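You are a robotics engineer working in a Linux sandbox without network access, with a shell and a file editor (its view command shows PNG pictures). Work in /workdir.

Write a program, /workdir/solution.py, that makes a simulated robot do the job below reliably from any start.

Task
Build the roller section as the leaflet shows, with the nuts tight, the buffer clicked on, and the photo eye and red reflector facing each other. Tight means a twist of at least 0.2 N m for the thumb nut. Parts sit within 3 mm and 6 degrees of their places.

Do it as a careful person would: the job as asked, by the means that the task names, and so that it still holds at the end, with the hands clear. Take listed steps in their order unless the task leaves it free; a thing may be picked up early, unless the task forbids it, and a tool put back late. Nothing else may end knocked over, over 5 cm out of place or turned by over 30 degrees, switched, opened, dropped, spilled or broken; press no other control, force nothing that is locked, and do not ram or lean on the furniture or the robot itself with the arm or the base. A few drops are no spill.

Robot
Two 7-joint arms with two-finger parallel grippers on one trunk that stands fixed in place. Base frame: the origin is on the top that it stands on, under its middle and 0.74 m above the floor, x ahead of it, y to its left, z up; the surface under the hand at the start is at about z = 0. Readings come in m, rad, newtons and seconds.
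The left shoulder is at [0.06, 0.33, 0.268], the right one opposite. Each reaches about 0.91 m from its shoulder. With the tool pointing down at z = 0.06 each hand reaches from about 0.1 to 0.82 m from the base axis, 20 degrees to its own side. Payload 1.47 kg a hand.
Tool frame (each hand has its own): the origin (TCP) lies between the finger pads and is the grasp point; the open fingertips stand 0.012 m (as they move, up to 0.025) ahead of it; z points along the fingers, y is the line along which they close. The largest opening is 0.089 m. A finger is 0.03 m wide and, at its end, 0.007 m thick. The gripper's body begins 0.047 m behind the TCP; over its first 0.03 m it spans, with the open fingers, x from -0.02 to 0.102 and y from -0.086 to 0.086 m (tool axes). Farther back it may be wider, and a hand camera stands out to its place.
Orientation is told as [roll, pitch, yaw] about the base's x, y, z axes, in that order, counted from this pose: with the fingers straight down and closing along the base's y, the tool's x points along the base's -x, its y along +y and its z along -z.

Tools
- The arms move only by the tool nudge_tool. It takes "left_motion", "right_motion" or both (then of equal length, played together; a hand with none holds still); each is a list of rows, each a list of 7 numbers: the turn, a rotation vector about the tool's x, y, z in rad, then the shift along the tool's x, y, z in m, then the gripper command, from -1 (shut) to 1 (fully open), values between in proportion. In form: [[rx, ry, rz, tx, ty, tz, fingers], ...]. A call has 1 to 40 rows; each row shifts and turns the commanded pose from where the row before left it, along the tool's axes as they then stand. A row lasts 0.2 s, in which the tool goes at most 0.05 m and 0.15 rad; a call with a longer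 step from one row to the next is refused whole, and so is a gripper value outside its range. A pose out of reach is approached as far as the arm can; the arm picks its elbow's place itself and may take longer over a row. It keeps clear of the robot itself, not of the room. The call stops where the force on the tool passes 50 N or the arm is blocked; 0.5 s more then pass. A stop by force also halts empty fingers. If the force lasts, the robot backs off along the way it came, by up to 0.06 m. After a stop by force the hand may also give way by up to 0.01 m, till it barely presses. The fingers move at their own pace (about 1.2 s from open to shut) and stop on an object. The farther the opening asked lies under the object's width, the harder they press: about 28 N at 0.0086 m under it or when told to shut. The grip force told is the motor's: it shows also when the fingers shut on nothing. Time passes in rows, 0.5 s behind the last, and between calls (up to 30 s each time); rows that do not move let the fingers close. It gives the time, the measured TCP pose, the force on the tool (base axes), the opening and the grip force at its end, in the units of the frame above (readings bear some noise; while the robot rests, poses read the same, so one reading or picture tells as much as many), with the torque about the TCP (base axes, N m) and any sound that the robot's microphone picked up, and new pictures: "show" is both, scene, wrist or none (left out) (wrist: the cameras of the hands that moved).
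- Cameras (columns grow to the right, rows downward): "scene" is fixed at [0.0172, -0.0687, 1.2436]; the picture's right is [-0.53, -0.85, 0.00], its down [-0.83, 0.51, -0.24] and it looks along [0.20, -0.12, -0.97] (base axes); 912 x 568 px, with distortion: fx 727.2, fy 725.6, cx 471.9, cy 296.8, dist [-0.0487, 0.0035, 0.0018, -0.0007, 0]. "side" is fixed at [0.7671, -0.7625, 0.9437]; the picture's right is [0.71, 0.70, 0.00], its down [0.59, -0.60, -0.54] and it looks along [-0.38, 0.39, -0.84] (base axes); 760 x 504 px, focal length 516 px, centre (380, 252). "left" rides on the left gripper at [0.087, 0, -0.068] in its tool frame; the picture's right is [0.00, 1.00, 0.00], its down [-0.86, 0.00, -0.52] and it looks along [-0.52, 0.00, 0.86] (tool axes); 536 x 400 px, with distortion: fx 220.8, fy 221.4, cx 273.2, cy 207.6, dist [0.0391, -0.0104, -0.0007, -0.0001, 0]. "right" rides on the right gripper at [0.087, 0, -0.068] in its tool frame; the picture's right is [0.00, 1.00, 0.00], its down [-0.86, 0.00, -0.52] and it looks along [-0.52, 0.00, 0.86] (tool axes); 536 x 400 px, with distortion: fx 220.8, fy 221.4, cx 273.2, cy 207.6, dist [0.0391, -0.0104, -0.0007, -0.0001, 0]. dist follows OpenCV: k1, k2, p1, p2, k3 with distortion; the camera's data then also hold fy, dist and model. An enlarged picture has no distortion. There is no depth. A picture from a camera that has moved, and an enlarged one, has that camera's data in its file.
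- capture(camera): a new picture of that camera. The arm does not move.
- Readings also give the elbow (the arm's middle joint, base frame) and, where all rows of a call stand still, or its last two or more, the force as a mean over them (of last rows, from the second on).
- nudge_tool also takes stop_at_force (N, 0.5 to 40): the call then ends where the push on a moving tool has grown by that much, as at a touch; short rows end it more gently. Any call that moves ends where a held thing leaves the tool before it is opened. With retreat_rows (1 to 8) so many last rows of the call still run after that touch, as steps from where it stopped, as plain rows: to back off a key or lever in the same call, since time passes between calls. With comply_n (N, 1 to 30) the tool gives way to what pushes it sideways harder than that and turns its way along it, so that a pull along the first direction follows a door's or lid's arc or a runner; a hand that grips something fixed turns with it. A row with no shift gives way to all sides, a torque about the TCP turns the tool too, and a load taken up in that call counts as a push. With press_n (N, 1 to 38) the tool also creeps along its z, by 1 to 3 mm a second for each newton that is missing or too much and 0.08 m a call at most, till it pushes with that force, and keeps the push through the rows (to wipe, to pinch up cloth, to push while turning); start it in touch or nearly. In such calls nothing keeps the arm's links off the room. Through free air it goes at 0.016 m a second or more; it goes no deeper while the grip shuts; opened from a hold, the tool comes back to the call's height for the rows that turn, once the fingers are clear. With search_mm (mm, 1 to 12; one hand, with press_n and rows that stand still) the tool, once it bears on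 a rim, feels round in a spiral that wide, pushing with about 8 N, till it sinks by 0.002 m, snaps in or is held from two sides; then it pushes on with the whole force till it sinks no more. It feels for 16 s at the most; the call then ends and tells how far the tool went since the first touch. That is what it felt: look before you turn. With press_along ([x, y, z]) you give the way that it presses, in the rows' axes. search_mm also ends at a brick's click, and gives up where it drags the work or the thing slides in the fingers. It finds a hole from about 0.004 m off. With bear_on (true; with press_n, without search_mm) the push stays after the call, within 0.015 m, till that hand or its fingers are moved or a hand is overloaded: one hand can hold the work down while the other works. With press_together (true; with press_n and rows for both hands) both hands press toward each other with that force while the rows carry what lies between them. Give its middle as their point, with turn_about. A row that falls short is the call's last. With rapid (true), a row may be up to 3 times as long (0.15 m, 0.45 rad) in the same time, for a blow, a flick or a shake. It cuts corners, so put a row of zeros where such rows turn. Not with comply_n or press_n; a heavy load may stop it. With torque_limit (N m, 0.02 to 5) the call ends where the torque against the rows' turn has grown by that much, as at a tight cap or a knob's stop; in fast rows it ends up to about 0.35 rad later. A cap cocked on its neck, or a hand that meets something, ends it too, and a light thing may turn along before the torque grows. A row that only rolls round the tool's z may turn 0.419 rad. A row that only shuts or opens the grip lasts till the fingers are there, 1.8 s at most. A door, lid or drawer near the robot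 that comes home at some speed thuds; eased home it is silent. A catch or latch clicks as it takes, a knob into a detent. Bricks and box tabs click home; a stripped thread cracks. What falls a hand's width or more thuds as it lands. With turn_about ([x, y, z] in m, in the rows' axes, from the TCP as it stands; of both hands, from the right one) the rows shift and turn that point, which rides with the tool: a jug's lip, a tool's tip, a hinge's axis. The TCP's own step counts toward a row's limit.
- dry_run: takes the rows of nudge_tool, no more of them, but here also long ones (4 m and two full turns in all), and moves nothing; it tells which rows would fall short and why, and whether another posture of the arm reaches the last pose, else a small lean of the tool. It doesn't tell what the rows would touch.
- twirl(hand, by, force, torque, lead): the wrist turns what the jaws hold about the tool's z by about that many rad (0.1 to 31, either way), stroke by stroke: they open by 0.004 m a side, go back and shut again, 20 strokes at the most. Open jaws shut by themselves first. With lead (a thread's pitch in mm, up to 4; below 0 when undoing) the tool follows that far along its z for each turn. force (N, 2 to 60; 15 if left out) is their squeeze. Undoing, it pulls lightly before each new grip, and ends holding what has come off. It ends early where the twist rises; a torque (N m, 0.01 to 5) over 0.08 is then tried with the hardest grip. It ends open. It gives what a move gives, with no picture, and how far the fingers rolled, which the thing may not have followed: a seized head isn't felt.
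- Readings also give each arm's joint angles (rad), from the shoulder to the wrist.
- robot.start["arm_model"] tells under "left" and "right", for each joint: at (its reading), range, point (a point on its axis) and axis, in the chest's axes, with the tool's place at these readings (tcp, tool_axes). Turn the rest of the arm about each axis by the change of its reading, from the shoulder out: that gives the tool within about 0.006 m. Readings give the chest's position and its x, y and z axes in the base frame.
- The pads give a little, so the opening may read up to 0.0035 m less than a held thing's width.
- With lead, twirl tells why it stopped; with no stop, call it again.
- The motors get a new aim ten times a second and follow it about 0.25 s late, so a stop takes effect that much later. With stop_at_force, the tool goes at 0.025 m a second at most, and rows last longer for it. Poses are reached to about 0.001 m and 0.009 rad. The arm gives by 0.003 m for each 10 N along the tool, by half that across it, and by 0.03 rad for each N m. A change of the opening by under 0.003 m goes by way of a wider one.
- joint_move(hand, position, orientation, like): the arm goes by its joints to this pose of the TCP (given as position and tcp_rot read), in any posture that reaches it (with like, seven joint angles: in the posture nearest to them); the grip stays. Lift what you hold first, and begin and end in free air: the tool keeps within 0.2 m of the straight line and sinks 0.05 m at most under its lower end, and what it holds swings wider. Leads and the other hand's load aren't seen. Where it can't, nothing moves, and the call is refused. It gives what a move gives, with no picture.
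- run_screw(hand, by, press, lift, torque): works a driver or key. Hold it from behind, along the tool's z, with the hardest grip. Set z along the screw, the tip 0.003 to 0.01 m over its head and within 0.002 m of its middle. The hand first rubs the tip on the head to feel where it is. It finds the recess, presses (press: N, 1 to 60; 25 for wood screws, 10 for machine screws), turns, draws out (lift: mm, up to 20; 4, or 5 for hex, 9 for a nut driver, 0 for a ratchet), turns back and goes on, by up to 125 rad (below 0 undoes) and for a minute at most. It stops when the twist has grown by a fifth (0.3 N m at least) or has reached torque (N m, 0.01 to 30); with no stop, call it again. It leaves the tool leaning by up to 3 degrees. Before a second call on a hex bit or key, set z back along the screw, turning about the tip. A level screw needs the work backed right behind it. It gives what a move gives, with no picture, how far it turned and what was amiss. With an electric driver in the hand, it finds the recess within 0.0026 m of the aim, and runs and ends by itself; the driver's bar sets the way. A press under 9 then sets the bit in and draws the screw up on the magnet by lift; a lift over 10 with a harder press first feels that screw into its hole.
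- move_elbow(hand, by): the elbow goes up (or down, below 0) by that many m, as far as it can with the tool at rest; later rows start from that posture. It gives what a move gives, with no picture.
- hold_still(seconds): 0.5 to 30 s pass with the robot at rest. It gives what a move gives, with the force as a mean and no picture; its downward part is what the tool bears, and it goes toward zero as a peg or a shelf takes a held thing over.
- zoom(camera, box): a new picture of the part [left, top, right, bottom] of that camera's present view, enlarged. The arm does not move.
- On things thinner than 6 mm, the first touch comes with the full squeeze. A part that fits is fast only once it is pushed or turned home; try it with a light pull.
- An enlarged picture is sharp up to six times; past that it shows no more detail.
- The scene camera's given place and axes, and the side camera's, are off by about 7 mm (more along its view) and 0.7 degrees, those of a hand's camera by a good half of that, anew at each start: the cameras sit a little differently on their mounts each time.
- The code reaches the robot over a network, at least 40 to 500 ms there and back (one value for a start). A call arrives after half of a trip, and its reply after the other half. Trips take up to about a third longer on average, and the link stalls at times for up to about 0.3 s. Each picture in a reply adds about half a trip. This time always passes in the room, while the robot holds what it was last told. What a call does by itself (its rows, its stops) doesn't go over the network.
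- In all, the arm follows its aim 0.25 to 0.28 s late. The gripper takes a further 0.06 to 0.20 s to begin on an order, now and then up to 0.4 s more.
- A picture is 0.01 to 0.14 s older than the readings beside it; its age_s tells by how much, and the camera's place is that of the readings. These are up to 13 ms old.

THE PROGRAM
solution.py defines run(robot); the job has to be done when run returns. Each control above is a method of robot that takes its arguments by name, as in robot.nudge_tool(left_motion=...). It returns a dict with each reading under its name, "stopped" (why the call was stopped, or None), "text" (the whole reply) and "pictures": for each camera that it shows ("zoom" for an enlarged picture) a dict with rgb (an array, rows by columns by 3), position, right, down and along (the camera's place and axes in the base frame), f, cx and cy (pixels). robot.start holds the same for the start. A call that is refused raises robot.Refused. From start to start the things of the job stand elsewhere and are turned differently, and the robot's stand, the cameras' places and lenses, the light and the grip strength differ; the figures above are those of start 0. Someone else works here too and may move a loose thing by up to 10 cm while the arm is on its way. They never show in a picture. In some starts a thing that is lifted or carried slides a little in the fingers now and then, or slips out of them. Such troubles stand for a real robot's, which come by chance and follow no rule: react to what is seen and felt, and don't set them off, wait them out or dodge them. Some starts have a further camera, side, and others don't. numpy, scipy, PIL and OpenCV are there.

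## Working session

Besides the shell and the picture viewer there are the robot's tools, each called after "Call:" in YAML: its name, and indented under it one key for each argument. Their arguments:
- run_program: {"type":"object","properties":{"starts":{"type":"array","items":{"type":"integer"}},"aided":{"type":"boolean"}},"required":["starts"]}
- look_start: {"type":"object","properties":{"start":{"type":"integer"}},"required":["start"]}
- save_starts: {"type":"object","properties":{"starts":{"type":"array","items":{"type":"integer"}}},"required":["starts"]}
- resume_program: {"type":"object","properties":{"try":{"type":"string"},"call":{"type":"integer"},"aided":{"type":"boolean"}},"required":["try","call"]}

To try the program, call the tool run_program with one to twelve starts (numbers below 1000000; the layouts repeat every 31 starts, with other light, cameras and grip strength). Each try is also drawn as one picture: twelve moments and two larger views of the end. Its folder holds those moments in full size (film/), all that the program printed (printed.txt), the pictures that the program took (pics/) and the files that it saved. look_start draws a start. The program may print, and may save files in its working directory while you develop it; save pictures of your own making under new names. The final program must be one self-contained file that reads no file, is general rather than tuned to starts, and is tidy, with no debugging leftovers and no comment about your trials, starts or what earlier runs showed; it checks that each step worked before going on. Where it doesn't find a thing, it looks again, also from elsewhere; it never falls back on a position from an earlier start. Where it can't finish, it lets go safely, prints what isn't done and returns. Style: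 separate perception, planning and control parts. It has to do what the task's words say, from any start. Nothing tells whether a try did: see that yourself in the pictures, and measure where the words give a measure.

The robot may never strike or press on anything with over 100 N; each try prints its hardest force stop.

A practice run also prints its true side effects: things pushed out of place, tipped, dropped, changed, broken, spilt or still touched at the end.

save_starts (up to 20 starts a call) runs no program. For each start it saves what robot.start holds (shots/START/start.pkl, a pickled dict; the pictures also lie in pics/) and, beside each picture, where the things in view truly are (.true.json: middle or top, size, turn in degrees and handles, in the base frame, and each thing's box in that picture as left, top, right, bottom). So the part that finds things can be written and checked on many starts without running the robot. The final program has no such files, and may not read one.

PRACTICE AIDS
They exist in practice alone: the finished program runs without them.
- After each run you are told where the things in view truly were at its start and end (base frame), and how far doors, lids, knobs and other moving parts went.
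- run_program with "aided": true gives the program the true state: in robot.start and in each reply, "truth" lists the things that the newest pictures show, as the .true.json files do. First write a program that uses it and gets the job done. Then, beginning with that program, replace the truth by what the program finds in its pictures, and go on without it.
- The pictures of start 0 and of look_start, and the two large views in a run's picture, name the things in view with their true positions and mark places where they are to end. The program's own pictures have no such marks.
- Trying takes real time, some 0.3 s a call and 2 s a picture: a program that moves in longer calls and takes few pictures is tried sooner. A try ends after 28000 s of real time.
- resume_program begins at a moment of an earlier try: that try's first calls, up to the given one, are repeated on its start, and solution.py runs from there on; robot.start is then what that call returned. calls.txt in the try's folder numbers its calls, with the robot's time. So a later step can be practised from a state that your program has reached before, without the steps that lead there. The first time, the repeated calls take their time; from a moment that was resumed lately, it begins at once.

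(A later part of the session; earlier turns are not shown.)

```bash
cd /workdir; cat src/30_camera.py src/33_askew.py
```

```text
# ======================================================================================================================
# Perception: pictures, and how well a shape in a pose explains them
# ======================================================================================================================

BEIGE = np.array([1.03, 1.0, 0.81])
LIKELY, SURE = 0.35, 0.55
BRIGHTEST = 65535


def band(values, low, high, soft):
    return np.clip(np.minimum(values - low, high - values) / soft + 0.5, 0.0, 1.0)


TINTS = {
    "plain": lambda hue, sat, val: band(sat, -1, 0.155, 0.04),
    "steel": lambda hue, sat, val: np.maximum(band(sat, -1, 0.17, 0.04), band(val, 0, 0.55, 0.2) * band(sat, -1, 0.45, 0.1)),
    "shiny": lambda hue, sat, val: band(sat, -1, 0.19, 0.04) * band(val, 0.5, 9, 0.2),
    "grey": lambda hue, sat, val: band(sat, -1, 0.175, 0.04) * band(val, 0.22, 0.9, 0.12),
    "white": lambda hue, sat, val: band(sat, -1, 0.16, 0.04) * band(val, 0.6, 9, 0.2),
    "black": lambda hue, sat, val: band(val, -1, 0.55, 0.12) * band(sat, -1, 0.5, 0.1),
    "red": lambda hue, sat, val: band((hue + 60) % 360, 40, 75, 5) * band(sat, 0.4, 2, 0.15),
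    "orange": lambda hue, sat, val: band(hue, 15, 35, 5) * band(sat, 0.48, 2, 0.12),
    "wood": lambda hue, sat, val: band(hue, 24, 43, 5) * band(sat, 0.3, 0.6, 0.06),
    "gold": lambda hue, sat, val: band(hue, 36, 72, 5) * band(sat + 0.25 * np.clip(val - 1, 0, 1), 0.48, 2, 0.1),
    "yellow": lambda hue, sat, val: band(hue, 46, 68, 5) * band(sat, 0.42, 2, 0.1),
    "blue": lambda hue, sat, val: band(hue, 190, 245, 15) * band(sat, 0.22, 2, 0.1),
    "table": lambda hue, sat, val: band(hue, 42, 60, 5) * band(sat, 0.165, 0.29, 0.03),
}


@dataclass(eq=False)
class Camera:
    """A hand's camera: where it sits on the tool, how its picture is shifted, and how it renders the table's colour."""
    mount: np.ndarray = field(default_factory=CAMERA_MOUNT.copy)
    skew: np.ndarray = field(default_factory=lambda: np.zeros(2))
    table_colour: np.ndarray = field(default_factory=BEIGE.copy)


@dataclass(eq=False)
class Thing:
    """A thing is askew if it does not lie flat on the table, the plate or the rack."""
    kind: Kind
    pose: np.ndarray
    score: float = 1.0
    askew: bool = False


class View:
    """An enlarged picture from a hand's camera, with the tool's pose and opening at that moment."""

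    def __init__(self, picture, camera, tool, opening):
        self.rgb, self.camera, self.tool = picture["rgb"], camera, tool
        self.focal, self.centre = picture["f"], np.array([picture["cx"], picture["cy"]]) - 0.5
        self.fingers = finger_shape(2 * round(opening / MM / 2))
        self.size = np.array(self.rgb.shape[1::-1])
        self._grain = None, None

    @property
    def pose(self):
        return self.tool @ self.camera.mount

    @property
    def eye(self):
        return self.pose[:3, 3]

    def project(self, points):
        local = moved(inverse(self.pose), points)
        return (local[..., :2] / np.maximum(local[..., 2:], 1e-3) + self.camera.skew) * self.focal + self.centre

    def frames(self, pixels, border=3):
        return ((pixels > border) & (pixels < self.size - 1 - border)).all(axis=-1)

    def pixel_size(self, point):
        return max(moved(inverse(self.pose), point)[2], 0.05) / self.focal

    def sees(self, points, blockers=()):
        """Which points are in the picture and not behind the fingers, the robot's stand or the given things."""
        seen = self.frames(self.project(points))
        if not seen.any():
            return seen
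        shapes, poses = zip((self.fingers, self.tool), (STAND, np.eye(4)), *((t.kind.shape, t.pose) for t in blockers))
        poses, eye = np.array(poses), self.eye
        middles = np.einsum("nij,nj->ni", poses[:, :3, :3], [shape.middle for shape in shapes]) + poses[:, :3, 3] - eye
        asides = (middles * middles).sum(axis=1) - (unit(points[seen] - eye) @ middles.T).max(axis=0) ** 2
        for shape, pose, aside in zip(shapes, poses, asides):
            if aside < shape.radius ** 2 and seen.any():
                back = inverse(pose)
                seen[seen] = ~shape.hides(moved(back, points[seen]), moved(back, eye), 0.0)
        return seen

    @cached_property
    def light(self):
        """The picture in proportion to the light, up to BRIGHTEST."""
        return cv2.GaussianBlur((BRIGHTEST * (np.arange(256) / 255) ** 2.2).astype(np.uint16)[self.rgb], (0, 0), 0.6)

    @cached_property
    def directions(self):
        picture = cv2.GaussianBlur(np.log(self.rgb + np.float32(25)), (0, 0), 0.8)
        dx, dy = (cv2.Sobel(picture, cv2.CV_32F, *order, scale=1 / 8) for order in ((1, 0), (0, 1)))
        steps = np.dstack([(dx * dx - dy * dy).mean(axis=2), 2 * (dx * dy).mean(axis=2)])
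        return steps / (np.linalg.norm(steps, axis=2, keepdims=True) + 0.02 ** 2)

    def grain(self, blur):
        """The edges as a field of doubled directions, so that a blurred copy still tells an edge's direction."""
        if self._grain[0] != blur:
            self._grain = blur, cv2.GaussianBlur(self.directions, (0, 0), max(0.8, 0.6 * blur))
        return self._grain[1]

    @cached_property
    def colours(self):
        """Hue in degrees, saturation, and brightness against the table's, with the camera's cast taken out."""
        balanced = cv2.GaussianBlur(self.rgb.astype(np.float32), (0, 0), 1.0) + 1
        balanced *= (BEIGE / self.camera.table_colour).astype(np.float32)
        hue, saturation, value = cv2.split(cv2.cvtColor(balanced, cv2.COLOR_RGB2HSV))
        table = value[(np.abs(hue - 50) < 20) & (np.abs(saturation - 0.21) < 0.05)]
        value /= np.clip(np.percentile(table, 65) if table.size > 5000 else 150, 90, 230)
        return np.array([hue, saturation, value], np.float16)

    def tint(self, name, points=None):
        """How much each pixel, or the pixel of each of these points, looks like this colour, from 0 to 1."""
        colours = self.colours
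        if points is not None:
            columns, rows = np.clip(np.round(self.project(points)), 0, self.size - 1).astype(int).T
            colours = colours[:, rows, columns]
        return TINTS[name](*colours.astype(np.float32))


def sample(image, pixels, border=cv2.BORDER_REPLICATE):
    pixels = np.asarray(pixels, np.float32)
    return cv2.remap(image, pixels.reshape(len(pixels), -1, 2), None, cv2.INTER_LINEAR, borderMode=border).reshape(
        pixels.shape[:-1] + image.shape[2:])


def doubled(normals):
    """Directions in a picture with their angles doubled, so that opposite ones are the same."""
    return np.stack([normals[..., 0] ** 2 - normals[..., 1] ** 2, 2 * normals.prod(axis=-1)], axis=-1)


def balance(camera, views):
    """Takes the most common pale yellowish colour in front of the robot as the table's."""
    spots = np.array(list(itertools.product(np.arange(0.1, 0.55, 0.01), np.arange(-0.45, 0.45, 0.01), [0.0])))
    colours = np.vstack([sample(cv2.blur(view.rgb, (5, 5)), pixels[view.frames(pixels)]) for view in views
                         for pixels in [view.project(spots)] if view.frames(pixels).any()]) + 1.0
    ratios = np.log(colours / colours[:, 1:2])
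    ratios = ratios[(colours[:, 1] > 70) & (np.abs(ratios - np.log(BEIGE)).max(axis=1) < 0.25)]
    mode = np.array([np.median(ratios[:, 0]), 0.0, np.percentile(ratios[:, 2], 30)])
    for width in (0.06, 0.04, 0.03, 0.03):
        mode = np.average(ratios, axis=0, weights=np.exp(-0.5 * ((ratios - mode) ** 2).sum(axis=1) / width ** 2) + 1e-12)
    camera.table_colour = np.exp(mode)


class Outline:
    """The edge points of a shape that one view should show, and where the picture has edges near them."""

    def __init__(self, view, shape, pose, blockers, most):
        self.view = view
        eye = moved(inverse(pose), view.eye)
        sight = eye - shape.edge_points
        first, second = (shape.first * sight).sum(axis=1) > 0, (shape.second * sight).sum(axis=1) > 0
        chosen = np.flatnonzero((first ^ second) | (first & second & shape.sharp))
        chosen = chosen[::max(1, int(view.frames(view.project(moved(pose, shape.edge_points[chosen]))).sum()) // most)]
        chosen = chosen[~shape.hides(shape.edge_points[chosen], eye, -0.2 * MM)]
        weights = np.where((first ^ second)[chosen], 1.0, 0.5) * shape.edge_weights[chosen]
        seen = view.sees(moved(pose, shape.edge_points[chosen]), blockers)
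        self.share = weights[seen].sum() / max(weights.sum(), 1.0)
        self.points, self.tangents = shape.edge_points[chosen[seen]], shape.tangents[chosen[seen]]
        self.weights = weights[seen]

    def project(self, pose):
        pixels = self.view.project(moved(pose, self.points))
        along = unit(self.view.project(moved(pose, self.points + 0.5 * MM * self.tangents)) - pixels)
        return pixels, along[:, ::-1] * (-1, 1)

    def match(self, pose, reach):
        """Looks across each edge, within this distance, for the nearest clear step in the picture."""
        pixels, self.normals = self.project(pose)
        self.pixel = self.view.pixel_size(moved(pose, self.points.mean(axis=0)))
        self.reach = float(np.clip(reach / self.pixel, 2.0, 16.0))
        offsets = np.arange(-np.ceil(self.reach) - 1.5, np.ceil(self.reach) + 1.6, 0.5)
        line = pixels[:, None] + offsets[:, None] * self.normals[:, None]
        sideways = (self.normals[:, ::-1] * (1, -1))[:, None]
        profile = sum(sample(self.view.light, line + side * sideways) / BRIGHTEST for side in (-1.2, 0, 1.2)) / 3
        step = np.sqrt(((profile[:, 4:] - profile[:, :-4]) ** 2).mean(axis=2))
        contrast = step / ((profile[:, 4:] + profile[:, :-4]).mean(axis=2) / 2 + 0.02)
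        offsets = offsets[2:-2]
        peaks = (step[:, 1:-1] >= step[:, :-2]) & (step[:, 1:-1] > step[:, 2:])
        clear = peaks * (contrast ** 2 / (contrast ** 2 + 0.12 ** 2))[:, 1:-1]
        best = (clear * np.exp(-(offsets[1:-1] / self.reach) ** 2)).argmax(axis=1)
        rows = np.arange(len(pixels))
        before, at, after = (step[rows, best + k] for k in range(3))
        found = offsets[best + 1] + np.clip(0.25 * (before - after) / np.minimum(before - 2 * at + after, -1e-9), -0.5, 0.5)
        self.targets = (pixels * self.normals).sum(axis=1) + found
        aligned = (unit(sample(self.view.directions, pixels + found[:, None] * self.normals)) * doubled(self.normals)).sum(axis=1)
        self.clear = clear[rows, best] * np.clip(0.2 + 1.2 * aligned, 0.0, 1.0)

    def equations(self, pose):
        """The misses in pixels, their weights, and their slopes along shifts of the points in the camera's frame."""
        local = moved(inverse(self.view.pose) @ pose, self.points)
        misses = (self.view.project(moved(pose, self.points)) * self.normals).sum(axis=1) - self.targets
        depth = np.maximum(local[:, 2:], 1e-3)
        slopes = np.column_stack([self.normals, -(self.normals * local[:, :2] / depth).sum(axis=1)]) * self.view.focal / depth
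        noise = max(0.5, 0.3 * MM / self.pixel, self.reach / 4)
        weights = self.weights * self.clear / (noise ** 2 + misses ** 2) / max(1.0, len(misses) / 40) ** 0.5
        return misses, weights, slopes, local

    def pose_slopes(self, pose, slopes, axes):
        """The slopes along the thing's shifts and turns about these axes through its origin."""
        slopes = slopes @ self.view.pose[:3, :3].T @ axes
        return np.column_stack([slopes, np.cross(self.points @ pose[:3, :3].T @ axes, slopes)])

    def support(self, pose):
        """The share of the outline that lies on edges of the picture."""
        self.match(pose, 1.2 * MM)
        misses = self.equations(pose)[0]
        near = np.exp(-0.5 * (misses / max(0.9, 0.6 * MM / self.pixel)) ** 2)
        return float(np.average(self.clear * near, weights=self.weights))


def outlines(shape, pose, views, blockers, most=3, points=260):
    """The outlines in those views that show the most of the shape."""
    corners = moved(pose, shape.face_points[::max(1, len(shape.face_points) // 40)])
    framed = sorted(views, key=lambda view: -view.frames(view.project(corners)).mean())
    found = [Outline(view, shape, pose, blockers, points) for view in framed[:most] if view.frames(view.project(corners)).any()]
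    return [outline for outline in found if len(outline.points) >= 10 and outline.share > 0.08]


def nudged(pose, values, axes):
    return pose_of(pose[:3, 3] + axes @ values[:3], turn(*axes @ values[3:])[:3, :3] @ pose[:3, :3])


def resting(distance=10 * MM, angle=0.3):
    """How freely a thing that stands on something level may differ from a guess: three shifts and three turns."""
    return np.array([distance, distance, 1e-6, 1e-6, 1e-6, angle])


def fit(shape, guess, views, blockers=(), freedom=resting(), axes=np.eye(3), reaches=(4, 2.5, 1.5, 1)):
    """The pose near the guess in which the shape's edges best meet the pictures', and its outlines there."""
    values, pose, lines = np.zeros(6), guess, []
    for index, reach in enumerate(reaches):
        if index % 2 == 0:
            lines = outlines(shape, pose, views, blockers)
        for line in lines:
            line.match(pose, reach * MM)
        for _ in range(2):
            matrix, vector = np.eye(6), -values / freedom
            for line in lines:
                misses, weights, slopes, _ = line.equations(pose)
                slopes = line.pose_slopes(pose, slopes, axes) * freedom
                matrix, vector = matrix + slopes.T @ (slopes * weights[:, None]), vector - slopes.T @ (weights * misses)
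            values = values + np.linalg.solve(matrix, vector) * freedom
            pose = nudged(guess, values, axes)
    return pose, lines




class Clues:
    """What one view shows of a part's colour, and of edges that the known things do not account for."""

    def __init__(self, view, kind, known):
        self.view, self.tint = view, view.tint(kind.tint)
        expected = np.zeros_like(view.directions)
        for thing in known:
            line = Outline(view, thing.kind.shape, thing.pose, [each for each in known if each is not thing], 10 ** 4)
            if thing.kind is STEEL_ROLLER and line.share > 0:
                along = unit(np.diff(view.project(moved(thing.pose, [(-0.02, 0, 0), (0.02, 0, 0)])), axis=0)[0])
                cover(expected, view, thing.kind.shape.solids[:1], thing.pose, (-doubled(along)).tolist())
            for pixel, normal in zip(*line.project(thing.pose)):
                cv2.circle(expected, np.round(pixel).astype(int).tolist(), 3, doubled(normal).tolist(), -1)
        open_view = unexplained(view, [thing for thing in known if thing.kind is LEAFLET])
        novelty = 1 - 0.8 * np.clip((unit(view.directions) * expected).sum(axis=2), 0.0, 1.0)
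        self.edges = (view.directions * (novelty * (0.3 + 0.7 * open_view))[..., None]).astype(np.float32)
        busy = cv2.GaussianBlur(np.linalg.norm(self.edges, axis=2) ** 2, (0, 0), 6)
        self.hints = cv2.GaussianBlur(self.tint, (0, 0), 2) * (0.03 + np.minimum(busy, 0.3)) * open_view

    def read(self, image, local):
        """The image's values at points in the camera's axes (three rows), zero outside it, and which points are inside."""
        view = self.view
        middle = (view.centre + view.camera.skew * view.focal + 0.5).astype(np.float32)
        scale = np.float32(view.focal) / np.maximum(local[2], np.float32(0.01))
        columns, rows = ((local[axis] * scale + middle[axis]).astype(np.int32) for axis in (0, 1))
        framed = (columns > 2) & (columns < view.size[0] - 3) & (rows > 2) & (rows < view.size[1] - 3)
        return image.ravel().take((rows * view.size[0] + columns) * framed) * framed, framed

    def local(self, points):
        return moved(inverse(self.view.pose), points).T.astype(np.float32)


def turned(turns, points):
    """All points under all turns: an array of axes by turns by points."""
    return (turns.transpose(1, 0, 2).reshape(-1, 3).astype(np.float32) @ points.T.astype(np.float32)).reshape(3, len(turns), -1)


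class Swarm:
    """Many guesses at the pose of a part that may lie any way on top of the known things, bred till a few are left."""

    def __init__(self, kind, views, known, area):
        self.kind, self.area, self.relief = kind, area, area.relief(known)
        self.clues = [Clues(view, kind, known) for view in views]
        self.random = np.random.default_rng(0)
        shape = kind.shape
        edges = self.random.permutation(len(shape.edge_points))[:{NUT: 260, RED_ROLLER: 700, STEEL_ROLLER: 700}.get(kind, 130)]
        self.points, self.tangents = shape.edge_points[edges] - shape.middle, shape.tangents[edges]
        self.sides = np.array([shape.first[edges], shape.second[edges]], np.float32)
        self.sharp, self.weights = shape.sharp[edges], shape.edge_weights[edges]
        faces = self.random.permutation(np.flatnonzero(shape.face_tints == kind.tint))[:40]
        self.inside = 0.8 * (shape.face_points[faces] - shape.middle)
        self.skin = self.random.permutation(shape.skin)[:80] - shape.middle

    def hinted_points(self, count):
        """Points in space, drawn where the views agree that there is something of the part's colour."""
        points = np.zeros((300000, 3))
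        points[:, :2] = self.random.uniform(self.area.low, self.area.high, (len(points), 2))
        points[:, 2] = self.relief[self.area.cells(points)] + 4 * MM + self.random.exponential(0.02, len(points))
        hints, framed = np.sum([clue.read(clue.hints, clue.local(points)) for clue in self.clues], axis=0, dtype=float)
        weights = (hints / np.maximum(framed, 2)) ** 4 + 1e-15
        return points[self.random.choice(len(points), count, p=weights / weights.sum())]

    def first_guesses(self, count):
        """Turns and middles of the part laid along pairs of hinted points."""
        points, length = self.hinted_points(1500), 2 * self.kind.shape.radius
        distances = np.linalg.norm(points[:, None] - points, axis=2)
        pairs = np.argwhere((distances > 0.25 * length) & (distances < 0.95 * length))
        starts, ends = points[pairs[self.random.integers(len(pairs), size=count)].T] if len(pairs) else (points, points + MM)
        along, count = unit(ends - starts), len(starts)
        pitches = -np.arcsin(along[:, 2]) * (1.0 if length > 0.12 else self.random.random(count))
        headings = np.column_stack([self.random.normal(0, 0.25, count), pitches, np.arctan2(along[:, 1], along[:, 0])])
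        attitudes = np.array(self.kind.attitudes)[self.random.integers(len(self.kind.attitudes), size=count), :3, :3]
        slack = (0.9 * length - np.linalg.norm(ends - starts, axis=1)) * self.random.uniform(-0.5, 0.5, count)
        return Rotation.from_euler("xyz", headings).as_matrix() @ attitudes, (starts + ends) / 2 + slack[:, None] * along

    def outline_match(self, clue, turns, middles, blur):
        """For each guess, how well its outline runs along the clue's edges, and how much of it is in the picture."""
        view = clue.view
        eyes = np.einsum("nji,nj->ni", turns, view.eye - middles).astype(np.float32)
        first, second = (eyes @ side.T > (side * self.points).sum(axis=1) for side in self.sides)
        chosen = np.flatnonzero((first ^ second) | (first & second & self.sharp))
        guess, edge = np.divmod(chosen, len(self.points))
        weights = self.weights[edge] * np.where((first ^ second).take(chosen), 1.0, 0.4)
        points, tangents = (turned(view.pose[:3, :3].T @ turns, each).reshape(3, -1).take(chosen, axis=1)
                            for each in (self.points, self.tangents))
        points += clue.local(middles).take(guess, axis=1)
        dx, dy = tangents[:2] * points[2] - points[:2] * tangents[2]
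        spread = max(0.8, blur / view.pixel_size(np.array([*middles[0, :2], 0.03])))
        grain, framed = clue.read(cv2.GaussianBlur(clue.edges, (0, 0), spread).view(np.complex64), points)
        agreement = (grain.real * (dy * dy - dx * dx) - grain.imag * 2 * dx * dy) / (dx * dx + dy * dy + 1e-12)
        total, matched, seen = (np.bincount(guess, weights * each, len(turns)) for each in (1.0, agreement, framed))
        return np.array([matched, seen]) / np.maximum(total, 1.0)

    def rated(self, turns, middles, blur):
        """The middles, raised out of the known things, and how well each guess meets the clues."""
        skin = np.moveaxis(turned(turns, self.skin), 0, -1) + middles[:, None]
        sunk = (self.relief[self.area.cells(skin)] - skin[..., 2]).max(axis=1)
        middles = middles + np.maximum(sunk - 1.5 * MM, 0.0)[:, None] * UP
        edges, shares = sum(self.outline_match(clue, turns, middles, blur) for clue in self.clues)
        colours = 0.0
        for clue in self.clues:
            inside = turned(clue.view.pose[:3, :3].T @ turns, self.inside) + clue.local(middles)[..., None]
            colours += clue.read(clue.tint, inside)[0].mean(axis=1)
        floating = np.clip(-sunk / 0.06 - 0.1, 0.0, 0.6)
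        return middles, np.maximum(edges, 0.0) * colours / np.maximum(shares, 1.7) ** 2 * (1 - floating)

    def fittest(self, turns, middles, ratings, count):
        """The best guesses, without those that are nearly the same as a better one."""
        order = np.argsort(-ratings)[:20 * count]
        spans = np.abs(turns[order] * (self.kind.shape.high - self.kind.shape.low) / 2).reshape(-1, 9)
        ups = turns[order, 2] * 6 * MM * (self.kind not in ROLLERS)
        marks = np.column_stack([middles[order], spans * (1 if self.kind not in ROLLERS else np.tile([1, 0, 0], 3)), ups])
        chosen = []
        for index, mark in enumerate(marks):
            if len(chosen) < count and (not chosen or np.abs(marks[chosen] - mark).max(axis=1).min() > 4 * MM):
                chosen.append(index)
        return turns[order[chosen]], middles[order[chosen]]

    def poses(self):
        turns, middles = self.first_guesses(8000)
        turns, middles = self.fittest(turns, *self.rated(turns, middles, 3 * MM), 120)
        halves = (self.kind.shape.high - self.kind.shape.low) / 2
        levers = np.sqrt(halves @ halves - halves ** 2)
        for spread, count in ((6, 80), (5, 50), (4, 30), (3, 20), (2, 14), (1.5, 10), (1, 8)):
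            brood = 4000 // len(turns)
            steps = self.random.normal(0, spread * MM, (len(turns), brood, 6)) * self.random.random((len(turns), brood, 1))
            steps[:, 0], steps[..., 0] = 0.0, steps[..., 0] * max(1.0, halves[0] / 0.03)
            swings = Rotation.from_rotvec((steps[..., 3:] / levers).reshape(-1, 3)).as_matrix()
            middles = (middles[:, None] + steps[..., :3] @ turns.transpose(0, 2, 1)).reshape(-1, 3)
            turns = np.repeat(turns, brood, axis=0) @ swings
            middles, ratings = self.rated(turns, middles, (0.5 + 0.4 * spread) * MM)
            best = ratings.reshape(-1, brood).argmax(axis=1) + np.arange(0, len(turns), brood)
            turns, middles = self.fittest(turns[best], middles[best], ratings[best], count)
        return [pose_of(middle - rotation @ self.kind.shape.middle, rotation) for rotation, middle in zip(turns, middles)]


def settled(thing, views, known):
    """The same part lying flat, if that is much the same pose or explains the views as well."""
    kind = thing.kind
    pose, attitude = max(itertools.product([thing.pose @ same for same in kind.symmetries], kind.attitudes),
                         key=lambda pair: pair[0][2, :3] @ pair[1][2, :3])
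    if pose[2, :3] @ attitude[2, :3] > 0.97:
        flat = grounded(kind, spot_under(pose @ inverse(attitude)), attitude, views, known, 3 * MM, 0.02)
        apart = np.abs(moved(pose, kind.shape.corners)[:, 2] - moved(flat.pose, kind.shape.corners)[:, 2]).max()
        if flat.score > (0.6 if apart < 4 * MM else 0.92) * thing.score:
            return flat
    return thing


def turned_over(thing, views, known):
    """Whether a rail or a buffer really lies the other way up. Its outline is much the same, so what tells is how many
    edges each way accounts for."""
    def accounted(pose):
        lines = outlines(thing.kind.shape, pose, views, known, points=10 ** 4)
        return sum((line.support(pose) - 0.3) * line.weights.sum() for line in lines)

    return thing.kind in (RAIL, BUFFER) and accounted(thing.pose @ FLIP) > accounted(thing.pose)


def find_anyhow(kind, views, known, area, guesses=()):
    """What may be a part of this kind in the area, however it lies, the surest first."""
    found = find_parts(kind, views, known, 1, area, kind.attitudes)
    if not found or found[0].score < 0.85:
        freedom = np.array([4 * MM] * 3 + [0.2] * 3)
        for guess in [thing.pose for thing in (*found, *guesses)] + Swarm(kind, views, known, area).poses():
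            pose, lines = fit(kind.shape, guess, views, known, freedom, reaches=(3, 2, 1.5, 1))
            thing = Thing(kind, plainest(kind, pose), judged(kind, pose, lines, known).score, askew=True)
            if thing.score > LIKELY and not any(overlap(thing, each) for each in known):
                found.append(thing)
    found = [settled(thing, views, known) if thing.askew else thing for thing in distinct(found)[:2]]
    for thing in found:
        if turned_over(thing, views, known):
            thing.pose = thing.pose @ FLIP
    return found
```

```bash
cd /workdir; cat src/32_find.py src/34_scene.py
```

```text
def snap(shape, guess, views, blockers, distance, angle, keep=1, axes=np.eye(3)):
    """The poses in which edges best run along the outline, from a grid of shifts along the first two of the axes
    and turns about the third."""
    step = max(1.2 * MM, distance / 7)
    steps = np.arange(-np.ceil(distance / step), np.ceil(distance / step) + 1) * step
    shifts = np.array(list(itertools.product(steps, steps))) @ axes[:, :2].T
    arm = np.linalg.norm(shape.corners @ guess[:3, :3].T @ axes[:, :2], axis=1).max()
    angles = np.linspace(-angle, angle, 2 * int(np.ceil(angle * arm / (2 * step))) + 1)
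    poses, totals, lines, drawn_at = [], [], [], np.inf
    for yaw in angles:
        pose = nudged(guess, np.array([0, 0, 0, 0, 0, yaw]), axes)
        if abs(yaw - drawn_at) > 0.3:
            lines, drawn_at = outlines(shape, pose, views, blockers, 2, 90), yaw
        total = np.zeros(len(shifts))
        for line in lines:
            grain = sample(line.view.grain(round(step / line.view.pixel_size(pose[:3, 3]))),
                           line.view.project(moved(pose, line.points) + shifts[:, None]), cv2.BORDER_CONSTANT)
            total += (grain * doubled(line.project(pose)[1])).sum(axis=2) @ line.weights
        poses.append(pose)
        totals.append(total / max(sum(line.weights.sum() for line in lines), 1.0))
    totals = np.reshape(totals, (len(angles), len(steps), len(steps)))
    peaks = np.flatnonzero(totals == maximum_filter(totals, 3, mode="nearest"))
    peaks = peaks[np.argsort(-totals.ravel()[peaks])[:keep]]
    return [shift(*shifts[peak % len(shifts)]) @ poses[peak // len(shifts)] for peak in peaks]


def colour_support(shape, pose, views, blockers):
    """How well the faces that the views show have their colours."""
    found = {}
    for view in views:
        eye = moved(inverse(pose), view.eye)
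        chosen = np.flatnonzero(((unit(eye - shape.face_points) * shape.face_normals).sum(axis=1) > 0.5) & (shape.face_tints != ""))
        chosen = chosen[::max(1, len(chosen) // 200)]
        chosen = chosen[~shape.hides(shape.face_points[chosen], eye, -0.2 * MM)]
        chosen = chosen[view.sees(moved(pose, shape.face_points[chosen]), blockers)]
        for tint in set(shape.face_tints[chosen]):
            points = moved(pose, shape.face_points[chosen[shape.face_tints[chosen] == tint]])
            found.setdefault(tint, []).extend(view.tint(tint, points))
    if not found:
        return 0.0
    return float(np.average([np.mean(values) for values in found.values()], weights=[len(v) ** 0.5 for v in found.values()]))


def edge_support(pose, lines):
    """The share of the outlines that lies on edges; the views that show the most and the clearest count the most."""
    if not lines:
        return 0.0
    supports = np.array([line.support(pose) for line in lines])
    return float(np.average(supports, weights=np.array([line.share for line in lines]) ** 2 * (supports + 0.2)))


def judged(kind, pose, lines, blockers):
    """The thing in this pose, scored from 0 to 1 by its edges, its colours and how much of it is seen."""
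    colours = colour_support(kind.shape, pose, [line.view for line in lines], blockers) if kind.tint else 1.0
    seen = sum(line.share for line in lines) / kind.enough
    return Thing(kind, pose, edge_support(pose, lines) / kind.clarity * min(1.0, colours / 0.75) * min(1.0, seen))


def surest(things):
    return max(things, key=lambda thing: thing.score)


def refined(kind, guess, views, blockers, distance=6 * MM, angle=0.06, keep=1):
    """The best of the resting poses round a guess."""
    return surest(judged(kind, *fit(kind.shape, pose, views, blockers, reaches=(2.5, 1.5, 1)), blockers)
                  for pose in snap(kind.shape, guess, views, blockers, distance, angle, keep))


class Map:
    """A grid on a level plane, onto which pictures are thrown."""

    def __init__(self, low, high, cell=3 * MM):
        self.low, self.high, self.cell = np.array(low), np.array(high), cell
        self.size = tuple(int(n) for n in (self.high - self.low) / cell)

    def around(self, point, distance):
        """The part of the map near a point."""
        point = np.clip(point[:2], self.low, self.high)
        return Map(np.maximum(self.low, point - distance), np.minimum(self.high, point + distance), self.cell)

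    def cells(self, points):
        """The row and the column of each point's cell."""
        cells = np.clip(np.round((points[..., :2] - self.low) / self.cell), 0, np.array(self.size) - 1).astype(int)
        return cells[..., 1], cells[..., 0]

    def relief(self, things):
        """How high the things reach over each cell. Studs and posts are too thin to count."""
        spots = self.low + self.cell * np.indices(self.size[::-1])[::-1].reshape(2, -1).T
        heights = np.zeros(len(spots), np.float32)
        for solid in (solid.placed(thing.pose) for thing in things for solid in thing.kind.shape.solids):
            near = ((spots > solid.points[:, :2].min(axis=0)) & (spots < solid.points[:, :2].max(axis=0))).all(axis=1)
            rise, room = solid.planes[:, 2], -(spots[near] @ solid.planes[:, :2].T + solid.planes[:, 3])
            top = np.where(rise >= 0, room / np.maximum(rise, 1e-9), np.inf).min(axis=1)
            bottom = np.where(rise < 0, room / np.minimum(rise, -1e-9), -np.inf).max(axis=1)
            heights[near] = np.maximum(heights[near], np.where(top >= bottom, top, 0.0))
        return cv2.erode(heights.reshape(self.size[::-1]), np.ones((3, 3), np.uint8))

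    def evidence(self, views, known, tint, heights):
        """From -1 where the views don't show the colour to 1 where they do at all of these heights; 0 where they show
        nothing but the known things."""
        totals = np.zeros((len(heights), *self.size[::-1]), np.float32)
        weights = np.full_like(totals, 0.05)
        for view in views:
            mask = unexplained(view, known)
            shown = (2 * view.tint(tint) - 1) * mask
            lens = np.column_stack([np.eye(3)[:, :2] * view.focal, [*(view.centre + view.camera.skew * view.focal), 1]])
            for height, total, weight in zip(heights, totals, weights):
                plane = np.array([[self.cell, 0, self.low[0]], [0, self.cell, self.low[1]], [0, 0, height], [0, 0, 1]])
                warp = dict(M=lens @ inverse(view.pose)[:3] @ plane, dsize=self.size, flags=cv2.INTER_LINEAR | cv2.WARP_INVERSE_MAP)
                total += cv2.warpPerspective(shown, **warp)
                weight += cv2.warpPerspective(mask, **warp)
        return (totals / weights).min(axis=0)

    def free_space(self, points):
        """How far each cell is from the nearest of the points, as seen from above."""
        cells = np.round((points[:, :2] - self.low) / self.cell).astype(int)
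        cells = cells[((cells >= 0) & (cells < self.size)).all(axis=1)]
        empty = np.ones(self.size[::-1], np.uint8)
        empty[cells[:, 1], cells[:, 0]] = 0
        empty = cv2.morphologyEx(empty, cv2.MORPH_OPEN, np.ones((11, 11), np.uint8))
        return cv2.distanceTransform(empty, cv2.DIST_L2, 5) * np.float32(self.cell)

    def stencil(self, polygons, yaw):
        """Positive over the turned polygons and negative just round them."""
        half = int(max(np.linalg.norm(polygon, axis=1).max() for polygon in polygons) / self.cell) + 5
        inside = np.zeros((2 * half + 1, 2 * half + 1), np.uint8)
        for polygon in polygons:
            corners = (polygon @ turn(z=yaw)[:2, :2].T / self.cell + half) * 16
            cv2.fillConvexPoly(inside, cv2.convexHull(corners.astype(np.int32)), 1, shift=4)
        around = cv2.dilate(inside, np.ones((7, 7), np.uint8)) - cv2.dilate(inside, np.ones((3, 3), np.uint8))
        return (inside / inside.sum() - around / around.sum()).astype(np.float32) / 2

    def matches(self, evidence, polygons, period):
        """Yields places and turns at which the polygons fit the evidence, the best first."""
        arm = max(np.linalg.norm(polygon, axis=1).max() for polygon in polygons)
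        yaws = np.linspace(0, period, int(np.ceil(period * arm / (3 * self.cell))), endpoint=False)
        best, best_yaw = np.zeros_like(evidence), np.zeros_like(evidence)
        for yaw in yaws:
            response = cv2.filter2D(evidence, -1, self.stencil(polygons, yaw), borderType=cv2.BORDER_CONSTANT)
            best_yaw[response > best] = yaw
            best = np.maximum(best, response)
        while best.max() > 0.18:
            row, column = np.unravel_index(best.argmax(), best.shape)
            cv2.circle(best, (int(column), int(row)), int(max(4, min(0.25 * arm, 0.02) / self.cell)), 0.0, -1)
            yield flat_pose(*(self.low + self.cell * np.array([column, row])), best_yaw[row, column])


WITHIN_REACH = Map((-0.1, -0.95), (0.85, 0.95))


def cover(image, view, solids, pose, value):
    """Paints over what these solids take up in a view."""
    for solid in solids:
        corners = moved(pose, solid.points)
        if (moved(inverse(view.pose), corners)[:, 2] > 0.01).any():
            cv2.fillConvexPoly(image, cv2.convexHull(np.clip(view.project(corners), -2e4, 2e4).astype(np.int32)), value)


def unexplained(view, things):
    """1 where a picture shows neither the robot nor one of these things."""
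    mask = np.ones(view.size[::-1], np.float32)
    for shape, pose in [(view.fingers, view.tool), (STAND, np.eye(4))] + [(t.kind.shape, t.pose) for t in things]:
        cover(mask, view, shape.solids, pose, 0.0)
    return mask


def laid(kind, attitude, level=0.0):
    """The pose of a part that rests in this attitude on a level above the origin."""
    return shift(z=level - moved(attitude, kind.shape.corners)[:, 2].min()) @ attitude


def ground_levels(kind, position, known):
    """The levels on which a part might rest at this position."""
    levels = [0.0, RACK_LEVEL] if kind in ROLLERS and not any(thing.kind is RACK for thing in known) else [0.0]
    for thing in known:
        local, shape = moved(inverse(thing.pose), position)[:2], thing.kind.shape
        if (local > shape.low[:2]).all() and (local < shape.high[:2]).all():
            if thing.kind is PLATE:
                levels = [PLATE_TOP * MM]
            elif thing.kind is RACK and kind in ROLLERS:
                levels = [RACK_LEVEL]
    return levels


def grounded(kind, seed, attitude, views, known, distance, angle, keep=1):
    """The best pose near a spot of the map for a part that rests there in this attitude."""
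    thing = surest(refined(kind, seed @ laid(kind, attitude, level), views, known, distance, angle, keep)
                   for level in ground_levels(kind, seed[:3, 3], known))
    return best_of_lookalikes(thing, views, known) if thing.score > 0.15 else thing


def best_of_lookalikes(thing, views, blockers):
    """A slotted thing looks much the same one slot further on, and a cube of a part when turned, so these are tried too."""
    kind, middle = thing.kind, moved(thing.pose, thing.kind.shape.middle)
    if kind in (RAIL, RACK):
        poses = [thing.pose @ shift(way * SLOT_PITCH) for way in (1, -1)]
    elif kind in (EYE, REFLECTOR):
        poses = [shift(*middle) @ spin @ shift(*-middle) @ thing.pose for spin in spins(4)[1:]]
    else:
        return thing
    best = surest([thing] + [refined(kind, pose, views, blockers, 4 * MM, 0.0) for pose in poses])
    return best_of_lookalikes(best, views, blockers) if best is not thing and kind in (RAIL, RACK) else best


def spot_under(pose):
    return flat_pose(*pose[:2, 3], yaw_of(pose))


def find_parts(kind, views, known, count, area, attitudes=(np.eye(4),)):
    """Up to this many parts of a kind that are not among the known things, the surest first."""
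    opaque = [thing for thing in known if thing.kind is not RACK]
    rivals = [thing for thing in known if thing.kind not in (RACK, PLATE)] if kind is not RACK else []
    found = []
    for attitude in attitudes:
        tint, solids = ("shiny", HIGHLIGHT) if kind is STEEL_ROLLER else (kind.tint, kind.shape.solids)
        tinted = [moved(laid(kind, attitude), solid.points) for solid in solids if solid.tint == tint]
        low, high = np.percentile(np.vstack(tinted)[:, 2], [0, 100])
        evidence = area.evidence(views, opaque, tint, [low + share * (high - low) for share in (0.4, 0.8)])
        period = 2 * np.pi / (kind.spin if abs(attitude[2, 2]) > 0.9 else 1)
        if kind.shape.radius > 0.035:
            turning = min(0.25, 0.018 / kind.shape.radius), 3 if kind is STEEL_ROLLER else 1
        else:
            turning = (0.0, 1) if period < 1 else (period / 2, 4)
        seeds = list(itertools.islice(area.matches(evidence, [points[:, :2] for points in tinted], period), 3 * count + 3))
        sure = []
        while seeds and len(sure) < count:
            seed = seeds.pop(0)
            if any(overlap(Thing(kind, seed @ laid(kind, attitude)), thing) for thing in sure):
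                continue
            thing = grounded(kind, seed, attitude, views, known + sure, 10 * MM, *turning)
            if thing.score > LIKELY and not any(overlap(thing, rival) for rival in rivals + sure):
                if kind in ROLLERS and not any(overlap(thing, earlier) for earlier in found):
                    seeds += [spot_under(thing.pose) @ shift(y=way * SLOT_PITCH) for way in (1, -1)]
                found.append(thing)
                sure += [thing] if thing.score > SURE else []
    return distinct(found)[:count]


def distinct(things):
    """The things without those that are only less sure guesses at another, the surest first."""
    chosen = []
    for thing in sorted(things, key=lambda thing: -thing.score):
        if not any(overlap(thing, better) for better in chosen):
            chosen.append(thing)
    return chosen


def overlap(first, second):
    """Whether two things would take up the same room."""
    if np.linalg.norm(first.pose[:3, 3] - second.pose[:3, 3]) > 2 * (first.kind.shape.radius + second.kind.shape.radius):
        return False
    shape = first.kind.shape
    inner = moved(inverse(second.pose) @ first.pose, shape.face_points - 2.5 * MM * shape.face_normals)
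    return bool((second.kind.shape.distance(inner) < 0).mean() > 0.04)


def find_plate(views):
    """The plate, found by its grey face and then, either way round, by its outline in the views that show it best."""
    area = Map(WITHIN_REACH.low, WITHIN_REACH.high, 6 * MM)
    evidence = area.evidence(views, [], "plain", [PLATE_TOP * MM])
    best = Thing(PLATE, np.eye(4), 0.0)
    for seed in itertools.islice(area.matches(evidence, [PLATE.shape.solids[0].points[:, :2]], np.pi), 8):
        for guess in (seed, seed @ turn(z=np.pi)):
            for line in outlines(PLATE.shape, guess, views, [], 2):
                if line.share > 0.3:
                    best = surest([best, refined(PLATE, guess, [line.view], [], 25 * MM, 0.1)])
        if best.score > SURE:
            break
    return best if best.score > LIKELY else None


def find_table(views):
    """The table top: it ends at the first long straight edge on either side of the robot."""
    limits = []
    for side in (-1, 1):
        ys = side * np.arange(0.40, WITHIN_REACH.high[1], 0.004)
        points = np.array([[(x, y, 0.0) for x in np.arange(-0.05, 0.75, 0.01)] for y in ys])
        total, count = np.zeros(points.shape[:2]), np.zeros(points.shape[:2])
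        for view in views:
            pixels = view.project(points)
            along = unit(view.project(points + (MM, 0, 0)) - pixels)
            agreement = -(sample(view.grain(3), pixels) * doubled(along)).sum(axis=-1)
            total, count = total + view.frames(pixels) * agreement, count + view.frames(pixels)
        support = (total / np.maximum(count, 1)).sum(axis=1) / np.maximum((count > 0).sum(axis=1), 40)
        edges = ys[support > max(0.42, 0.7 * support.max())]
        limits.append(edges[0] if len(edges) else ys[-1])
    return Map((WITHIN_REACH.low[0], limits[0]), (WITHIN_REACH.high[0], limits[1]))


def find_leaflet(views, plate, table):
    """The leaflet, found by the patch of the table that its foot covers. It faces the robot."""
    area = Map((0.25, table.low[1]), (1.0, table.high[1]), 6 * MM)
    covered = -area.evidence(views, [plate], "table", [0.0])
    foot = LEAFLET.shape.solids[1].points[:, :2]
    for seed in area.matches(covered, [foot - foot.mean(axis=0)], np.pi):
        guess = flat_pose(*seed[:2, 3], wrapped(yaw_of(seed), np.pi)) @ shift(*-foot.mean(axis=0))
        if abs(yaw_of(guess)) < 0.8 and not overlap(plate, Thing(LEAFLET, guess)):
            return surest([Thing(LEAFLET, guess, LIKELY), refined(LEAFLET, guess, views, [plate], 14 * MM, 0.05)])
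    return None


def calibrate(things, views, loose=False):
    """Adjusts the cameras' mounts and the resting things' poses together, so that all views agree.

    With loose, the mounts may be far off, and each view first finds the things for itself."""
    cameras = list(dict.fromkeys(view.camera for view in views))
    first_thing = 8 * len(cameras)
    freedom = np.concatenate([[5 * MM] * 3 + [0.008] * 3 + [0.006] * 2] * len(cameras) + [resting(20 * MM)] * len(things))
    values = np.zeros(len(freedom))
    for camera, own in zip(cameras, values[:first_thing].reshape(-1, 8)):
        error = inverse(CAMERA_MOUNT) @ camera.mount
        own[:] = [*error[:3, 3], *rotation_vector(error), *camera.skew]
    for round_index, reach in enumerate((3, 2.5, 1.5, 1)):
        lines = []
        for index, thing in enumerate(things):
            shape, others = thing.kind.shape, [t for t in things if t is not thing]
            for line in outlines(shape, thing.pose, views, others, len(views)):
                pose = thing.pose
                if loose and round_index == 0:
                    pose = snap(shape, pose, [line.view], others, 20 * MM, 0.04)[0]
                    pose = fit(shape, pose, [line.view], others, np.array([0.01, 0.01, 0.006, 0.01, 0.01, 0.02]))[0]
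                    if line.share < 0.25 or line.support(pose) < 0.5:
                        continue
                line.match(pose, reach * MM)
                lines.append((index, line))
        for _ in range(6 if round_index == 0 else 2):
            matrix, vector = np.eye(len(values)), -values / freedom
            for index, line in lines:
                misses, weights, slopes, local = line.equations(things[index].pose)
                columns = np.r_[8 * cameras.index(line.view.camera) + np.arange(8), first_thing + 6 * index + np.arange(6)]
                slopes = np.column_stack([-slopes, -np.cross(local, slopes), line.normals * line.view.focal,
                                          line.pose_slopes(things[index].pose, slopes, np.eye(3))]) * freedom[columns]
                matrix[np.ix_(columns, columns)] += slopes.T @ (slopes * weights[:, None])
                vector[columns] -= slopes.T @ (weights * misses)
            step = np.linalg.solve(matrix, vector) * freedom
            values[:first_thing] += step[:first_thing]
            for camera, own in zip(cameras, values[:first_thing].reshape(-1, 8)):
                camera.mount, camera.skew = CAMERA_MOUNT @ twist(own), own[6:].copy()
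            for thing, own in zip(things, step[first_thing:].reshape(-1, 6)):
                thing.pose = nudged(thing.pose, own, np.eye(3))




class Scene:
    """What is known to stand on the table. Parts that are built in are kept by their places on the plate."""

    def __init__(self, plate, views):
        self.plate, self.built, self.loose = plate, [], []
        self.table = find_table(views)
        self.leaflet = find_leaflet(views, plate, self.table)

    @property
    def assembly(self):
        return [self.plate] + [Thing(step.kind, self.plate.pose @ step.place) for step in self.built]

    @property
    def things(self):
        return self.assembly + ([self.leaflet] if self.leaflet else []) + self.loose

    def without(self, thing):
        return [each for each in self.things if each is not thing]

    def loose_of(self, kind):
        return [thing for thing in self.loose if thing.kind is kind]

    def lacking(self, kind):
        return kind.count - sum(thing.kind is kind for thing in self.things)

    def add_parts(self, views, kinds):
        """Looks in these views for the upright parts of these kinds that are not yet known."""
        for kind in kinds:
            if self.lacking(kind) > 0:
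                self.loose += find_parts(kind, views, self.things, self.lacking(kind), self.table)

    def take_stock(self, views):
        """Finds all loose things. The rollers hide the rack, and the rack tells how high they lie, so they come twice."""
        self.add_parts(views, (RAIL, BAR, *ROLLERS, RACK))
        rollers = [thing for thing in self.loose if thing.kind in ROLLERS]
        for roller in rollers:
            again = grounded(roller.kind, spot_under(roller.pose), np.eye(4), views, self.without(roller), 8 * MM, 0.03)
            roller.pose, roller.score = again.pose, again.score
        self.loose = [thing for thing in self.loose if thing not in rollers or thing.score > SURE]
        self.add_parts(views, PARTS)

    def follow(self, thing, views):
        """A loose thing as these views show it near its known pose, or None if too little of it is in view."""
        others = self.without(thing)
        views = [line.view for line in outlines(thing.kind.shape, thing.pose, views, others, 2) if line.share > 0.6]
        if not views:
            return None
        now = judged(thing.kind, *fit(thing.kind.shape, thing.pose, views, others, resting(4 * MM, 0.1)), others)
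        if now.score < SURE:
            now = surest([now, refined(thing.kind, thing.pose, views, others, 12 * MM, 0.15)])
        return best_of_lookalikes(now, views, others) if thing.kind in (EYE, REFLECTOR) and not thing.askew else now

    def refresh(self, views):
        """Brings the loose things in these views up to date, and returns those that have gone from their places."""
        gone = []
        for thing in self.loose:
            now = self.follow(thing, views)
            if now and now.score > 0.42 and not (thing.askew and now.score < 0.8 * thing.score):
                thing.pose, thing.score = now.pose, now.score
            elif now and now.score < 0.25 and thing.kind is not RACK:
                gone.append(thing)
        return gone

    def confirm(self, thing, view):
        """Whether a close view, which may show only a piece of a loose thing, has it in its known pose."""
        others = self.without(thing)
        pose, lines = fit(thing.kind.shape, thing.pose, [view], others, resting(2 * MM, 0.03), reaches=(2.5, 1.5, 1))
        print("  near", thing.kind.name, round(edge_support(pose, lines) / thing.kind.clarity, 2), [round(l.share, 2) for l in lines], np.round((pose - thing.pose)[:2, 3] / MM, 1))
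        if edge_support(pose, lines) < 0.45 * thing.kind.clarity or gap(pose, thing.pose)[0] > 4 * MM:
            return False
        thing.pose = between(thing.pose, pose, 0.5)
        return True

    def refresh_plate(self, views, also=(), far=False):
        """Follows shifts of the plate. It is recognised by all that is built on it, and then measured by its own edges,
        since the parts have some play. Tells whether it was recognised."""
        kind, before, others = assembly_kind(tuple(self.built)), self.plate.pose, self.loose + list(also)
        now = judged(kind, *fit(kind.shape, before, views, others, resting(3 * MM, 0.015)), others)
        if now.score < SURE:
            guesses = [before, *(snap(kind.shape, before, views, others, 0.11, 0.6, 5) if far else ())]
            now = surest([now] + [refined(kind, guess, views, others, 20 * MM, 0.1) for guess in guesses])
        if now.score < 0.42:
            return False
        others += [Thing(step.kind, now.pose @ step.place) for step in self.built]
        pose, lines = fit(PLATE.shape, now.pose, views, others, resting(3 * MM, 0.015), reaches=(2.5, 1.5, 1, 1))
        if sum(line.share for line in lines) < 0.12 or edge_support(pose, lines) < 0.45:
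            pose = now.pose
        print("  plate", round(now.score, 2), np.round((pose - before)[:2, 3] / MM, 1))
        self.plate.pose = between(before, pose, 0.6) if gap(before, pose)[0] < 2.5 * MM else pose
        return True

    def is_at(self, step, pose):
        """Whether a part in this pose is at a step's place; a nut may still be up on its thread."""
        error = min((inverse(self.plate.pose @ step.place) @ pose @ same for same in step.kind.symmetries),
                    key=lambda error: -np.trace(error))
        angles = rotation_vector(error) * (step.kind not in ROLLERS, 1, step.kind is not NUT)
        return (np.linalg.norm(error[:2, 3]) < 5 * MM and abs(error[2, 3]) < 3.5 * MM + THREAD_LENGTH * (step.kind is NUT)
                and np.linalg.norm(angles[:2]) < 0.25 and abs(angles[2]) < 0.09)

    def shows_built(self, step, views):
        """Whether these views show a built-in part at its place."""
        place = self.plate.pose @ step.place
        others = [thing for thing in self.things if not np.array_equal(thing.pose, place)]
        freedom = np.array([4 * MM, 4 * MM, 2 * MM, 0.02, 0.02, 0.1])
        guesses = [shift(z=THREAD_LENGTH) @ place, place] if step.kind is NUT else [place]
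        found = surest(judged(step.kind, *fit(step.kind.shape, guess, views, others, freedom), others) for guess in guesses)
        print("  verify", round(found.score, 2), np.round((inverse(self.plate.pose) @ (found.pose - place))[:3, 3] / MM, 1), round(np.degrees(wrapped(yaw_of(found.pose) - yaw_of(place))), 1))
        return found.score > 0.5 and self.is_at(step, found.pose) and not (step.kind is RAIL and turned_over(found, views, others))


def slip_in_hand(kind, guess, view):
    """How a gripped part has slid along the pads (in the tool's axes) and turned between them, as far as a view tells.

    The camera sees a nut only well enough to tell the sum of its two slides, and a bar has no marks along it."""
    axes = view.tool[:3, [2, 0, 1]]
    freedom = np.array([4 * MM, 4 * MM, 1.5 * MM, 0.02, 0.02, 0.1])
    best = judged(kind, *fit(kind.shape, guess, [view], (), freedom, axes, (2.5, 1.5, 1, 1)), ())
    for pose in snap(kind.shape, guess, [view], (), 14 * MM, 0.45, 2, axes):
        slid = judged(kind, *fit(kind.shape, pose, [view], (), freedom, axes, (1.5, 1, 1)), ())
        best = slid if slid.score > 1.1 * best.score else best
    across, _, forward = view.tool[:3, :3].T @ (best.pose - guess)[:3, 3]
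    pitch = rotation_vector(best.pose @ inverse(guess)) @ view.tool[:3, 1]
    print("  in hand", kind.name, round(best.score, 2), round(across / MM, 1), round(forward / MM, 1), round(np.degrees(pitch), 1))
    if kind is NUT:
        across, forward = min(across + forward, 0.0), max(across + forward, 0.0)
    least = (np.inf if kind is BAR else 3.5 * MM, 2.2 * MM, 0.07 if kind in ROLLERS else 3 * MM / kind.shape.radius)
    slip = np.array([across, forward, pitch])
    return slip * (np.abs(slip) > least) * (best.score > 0.3)
```

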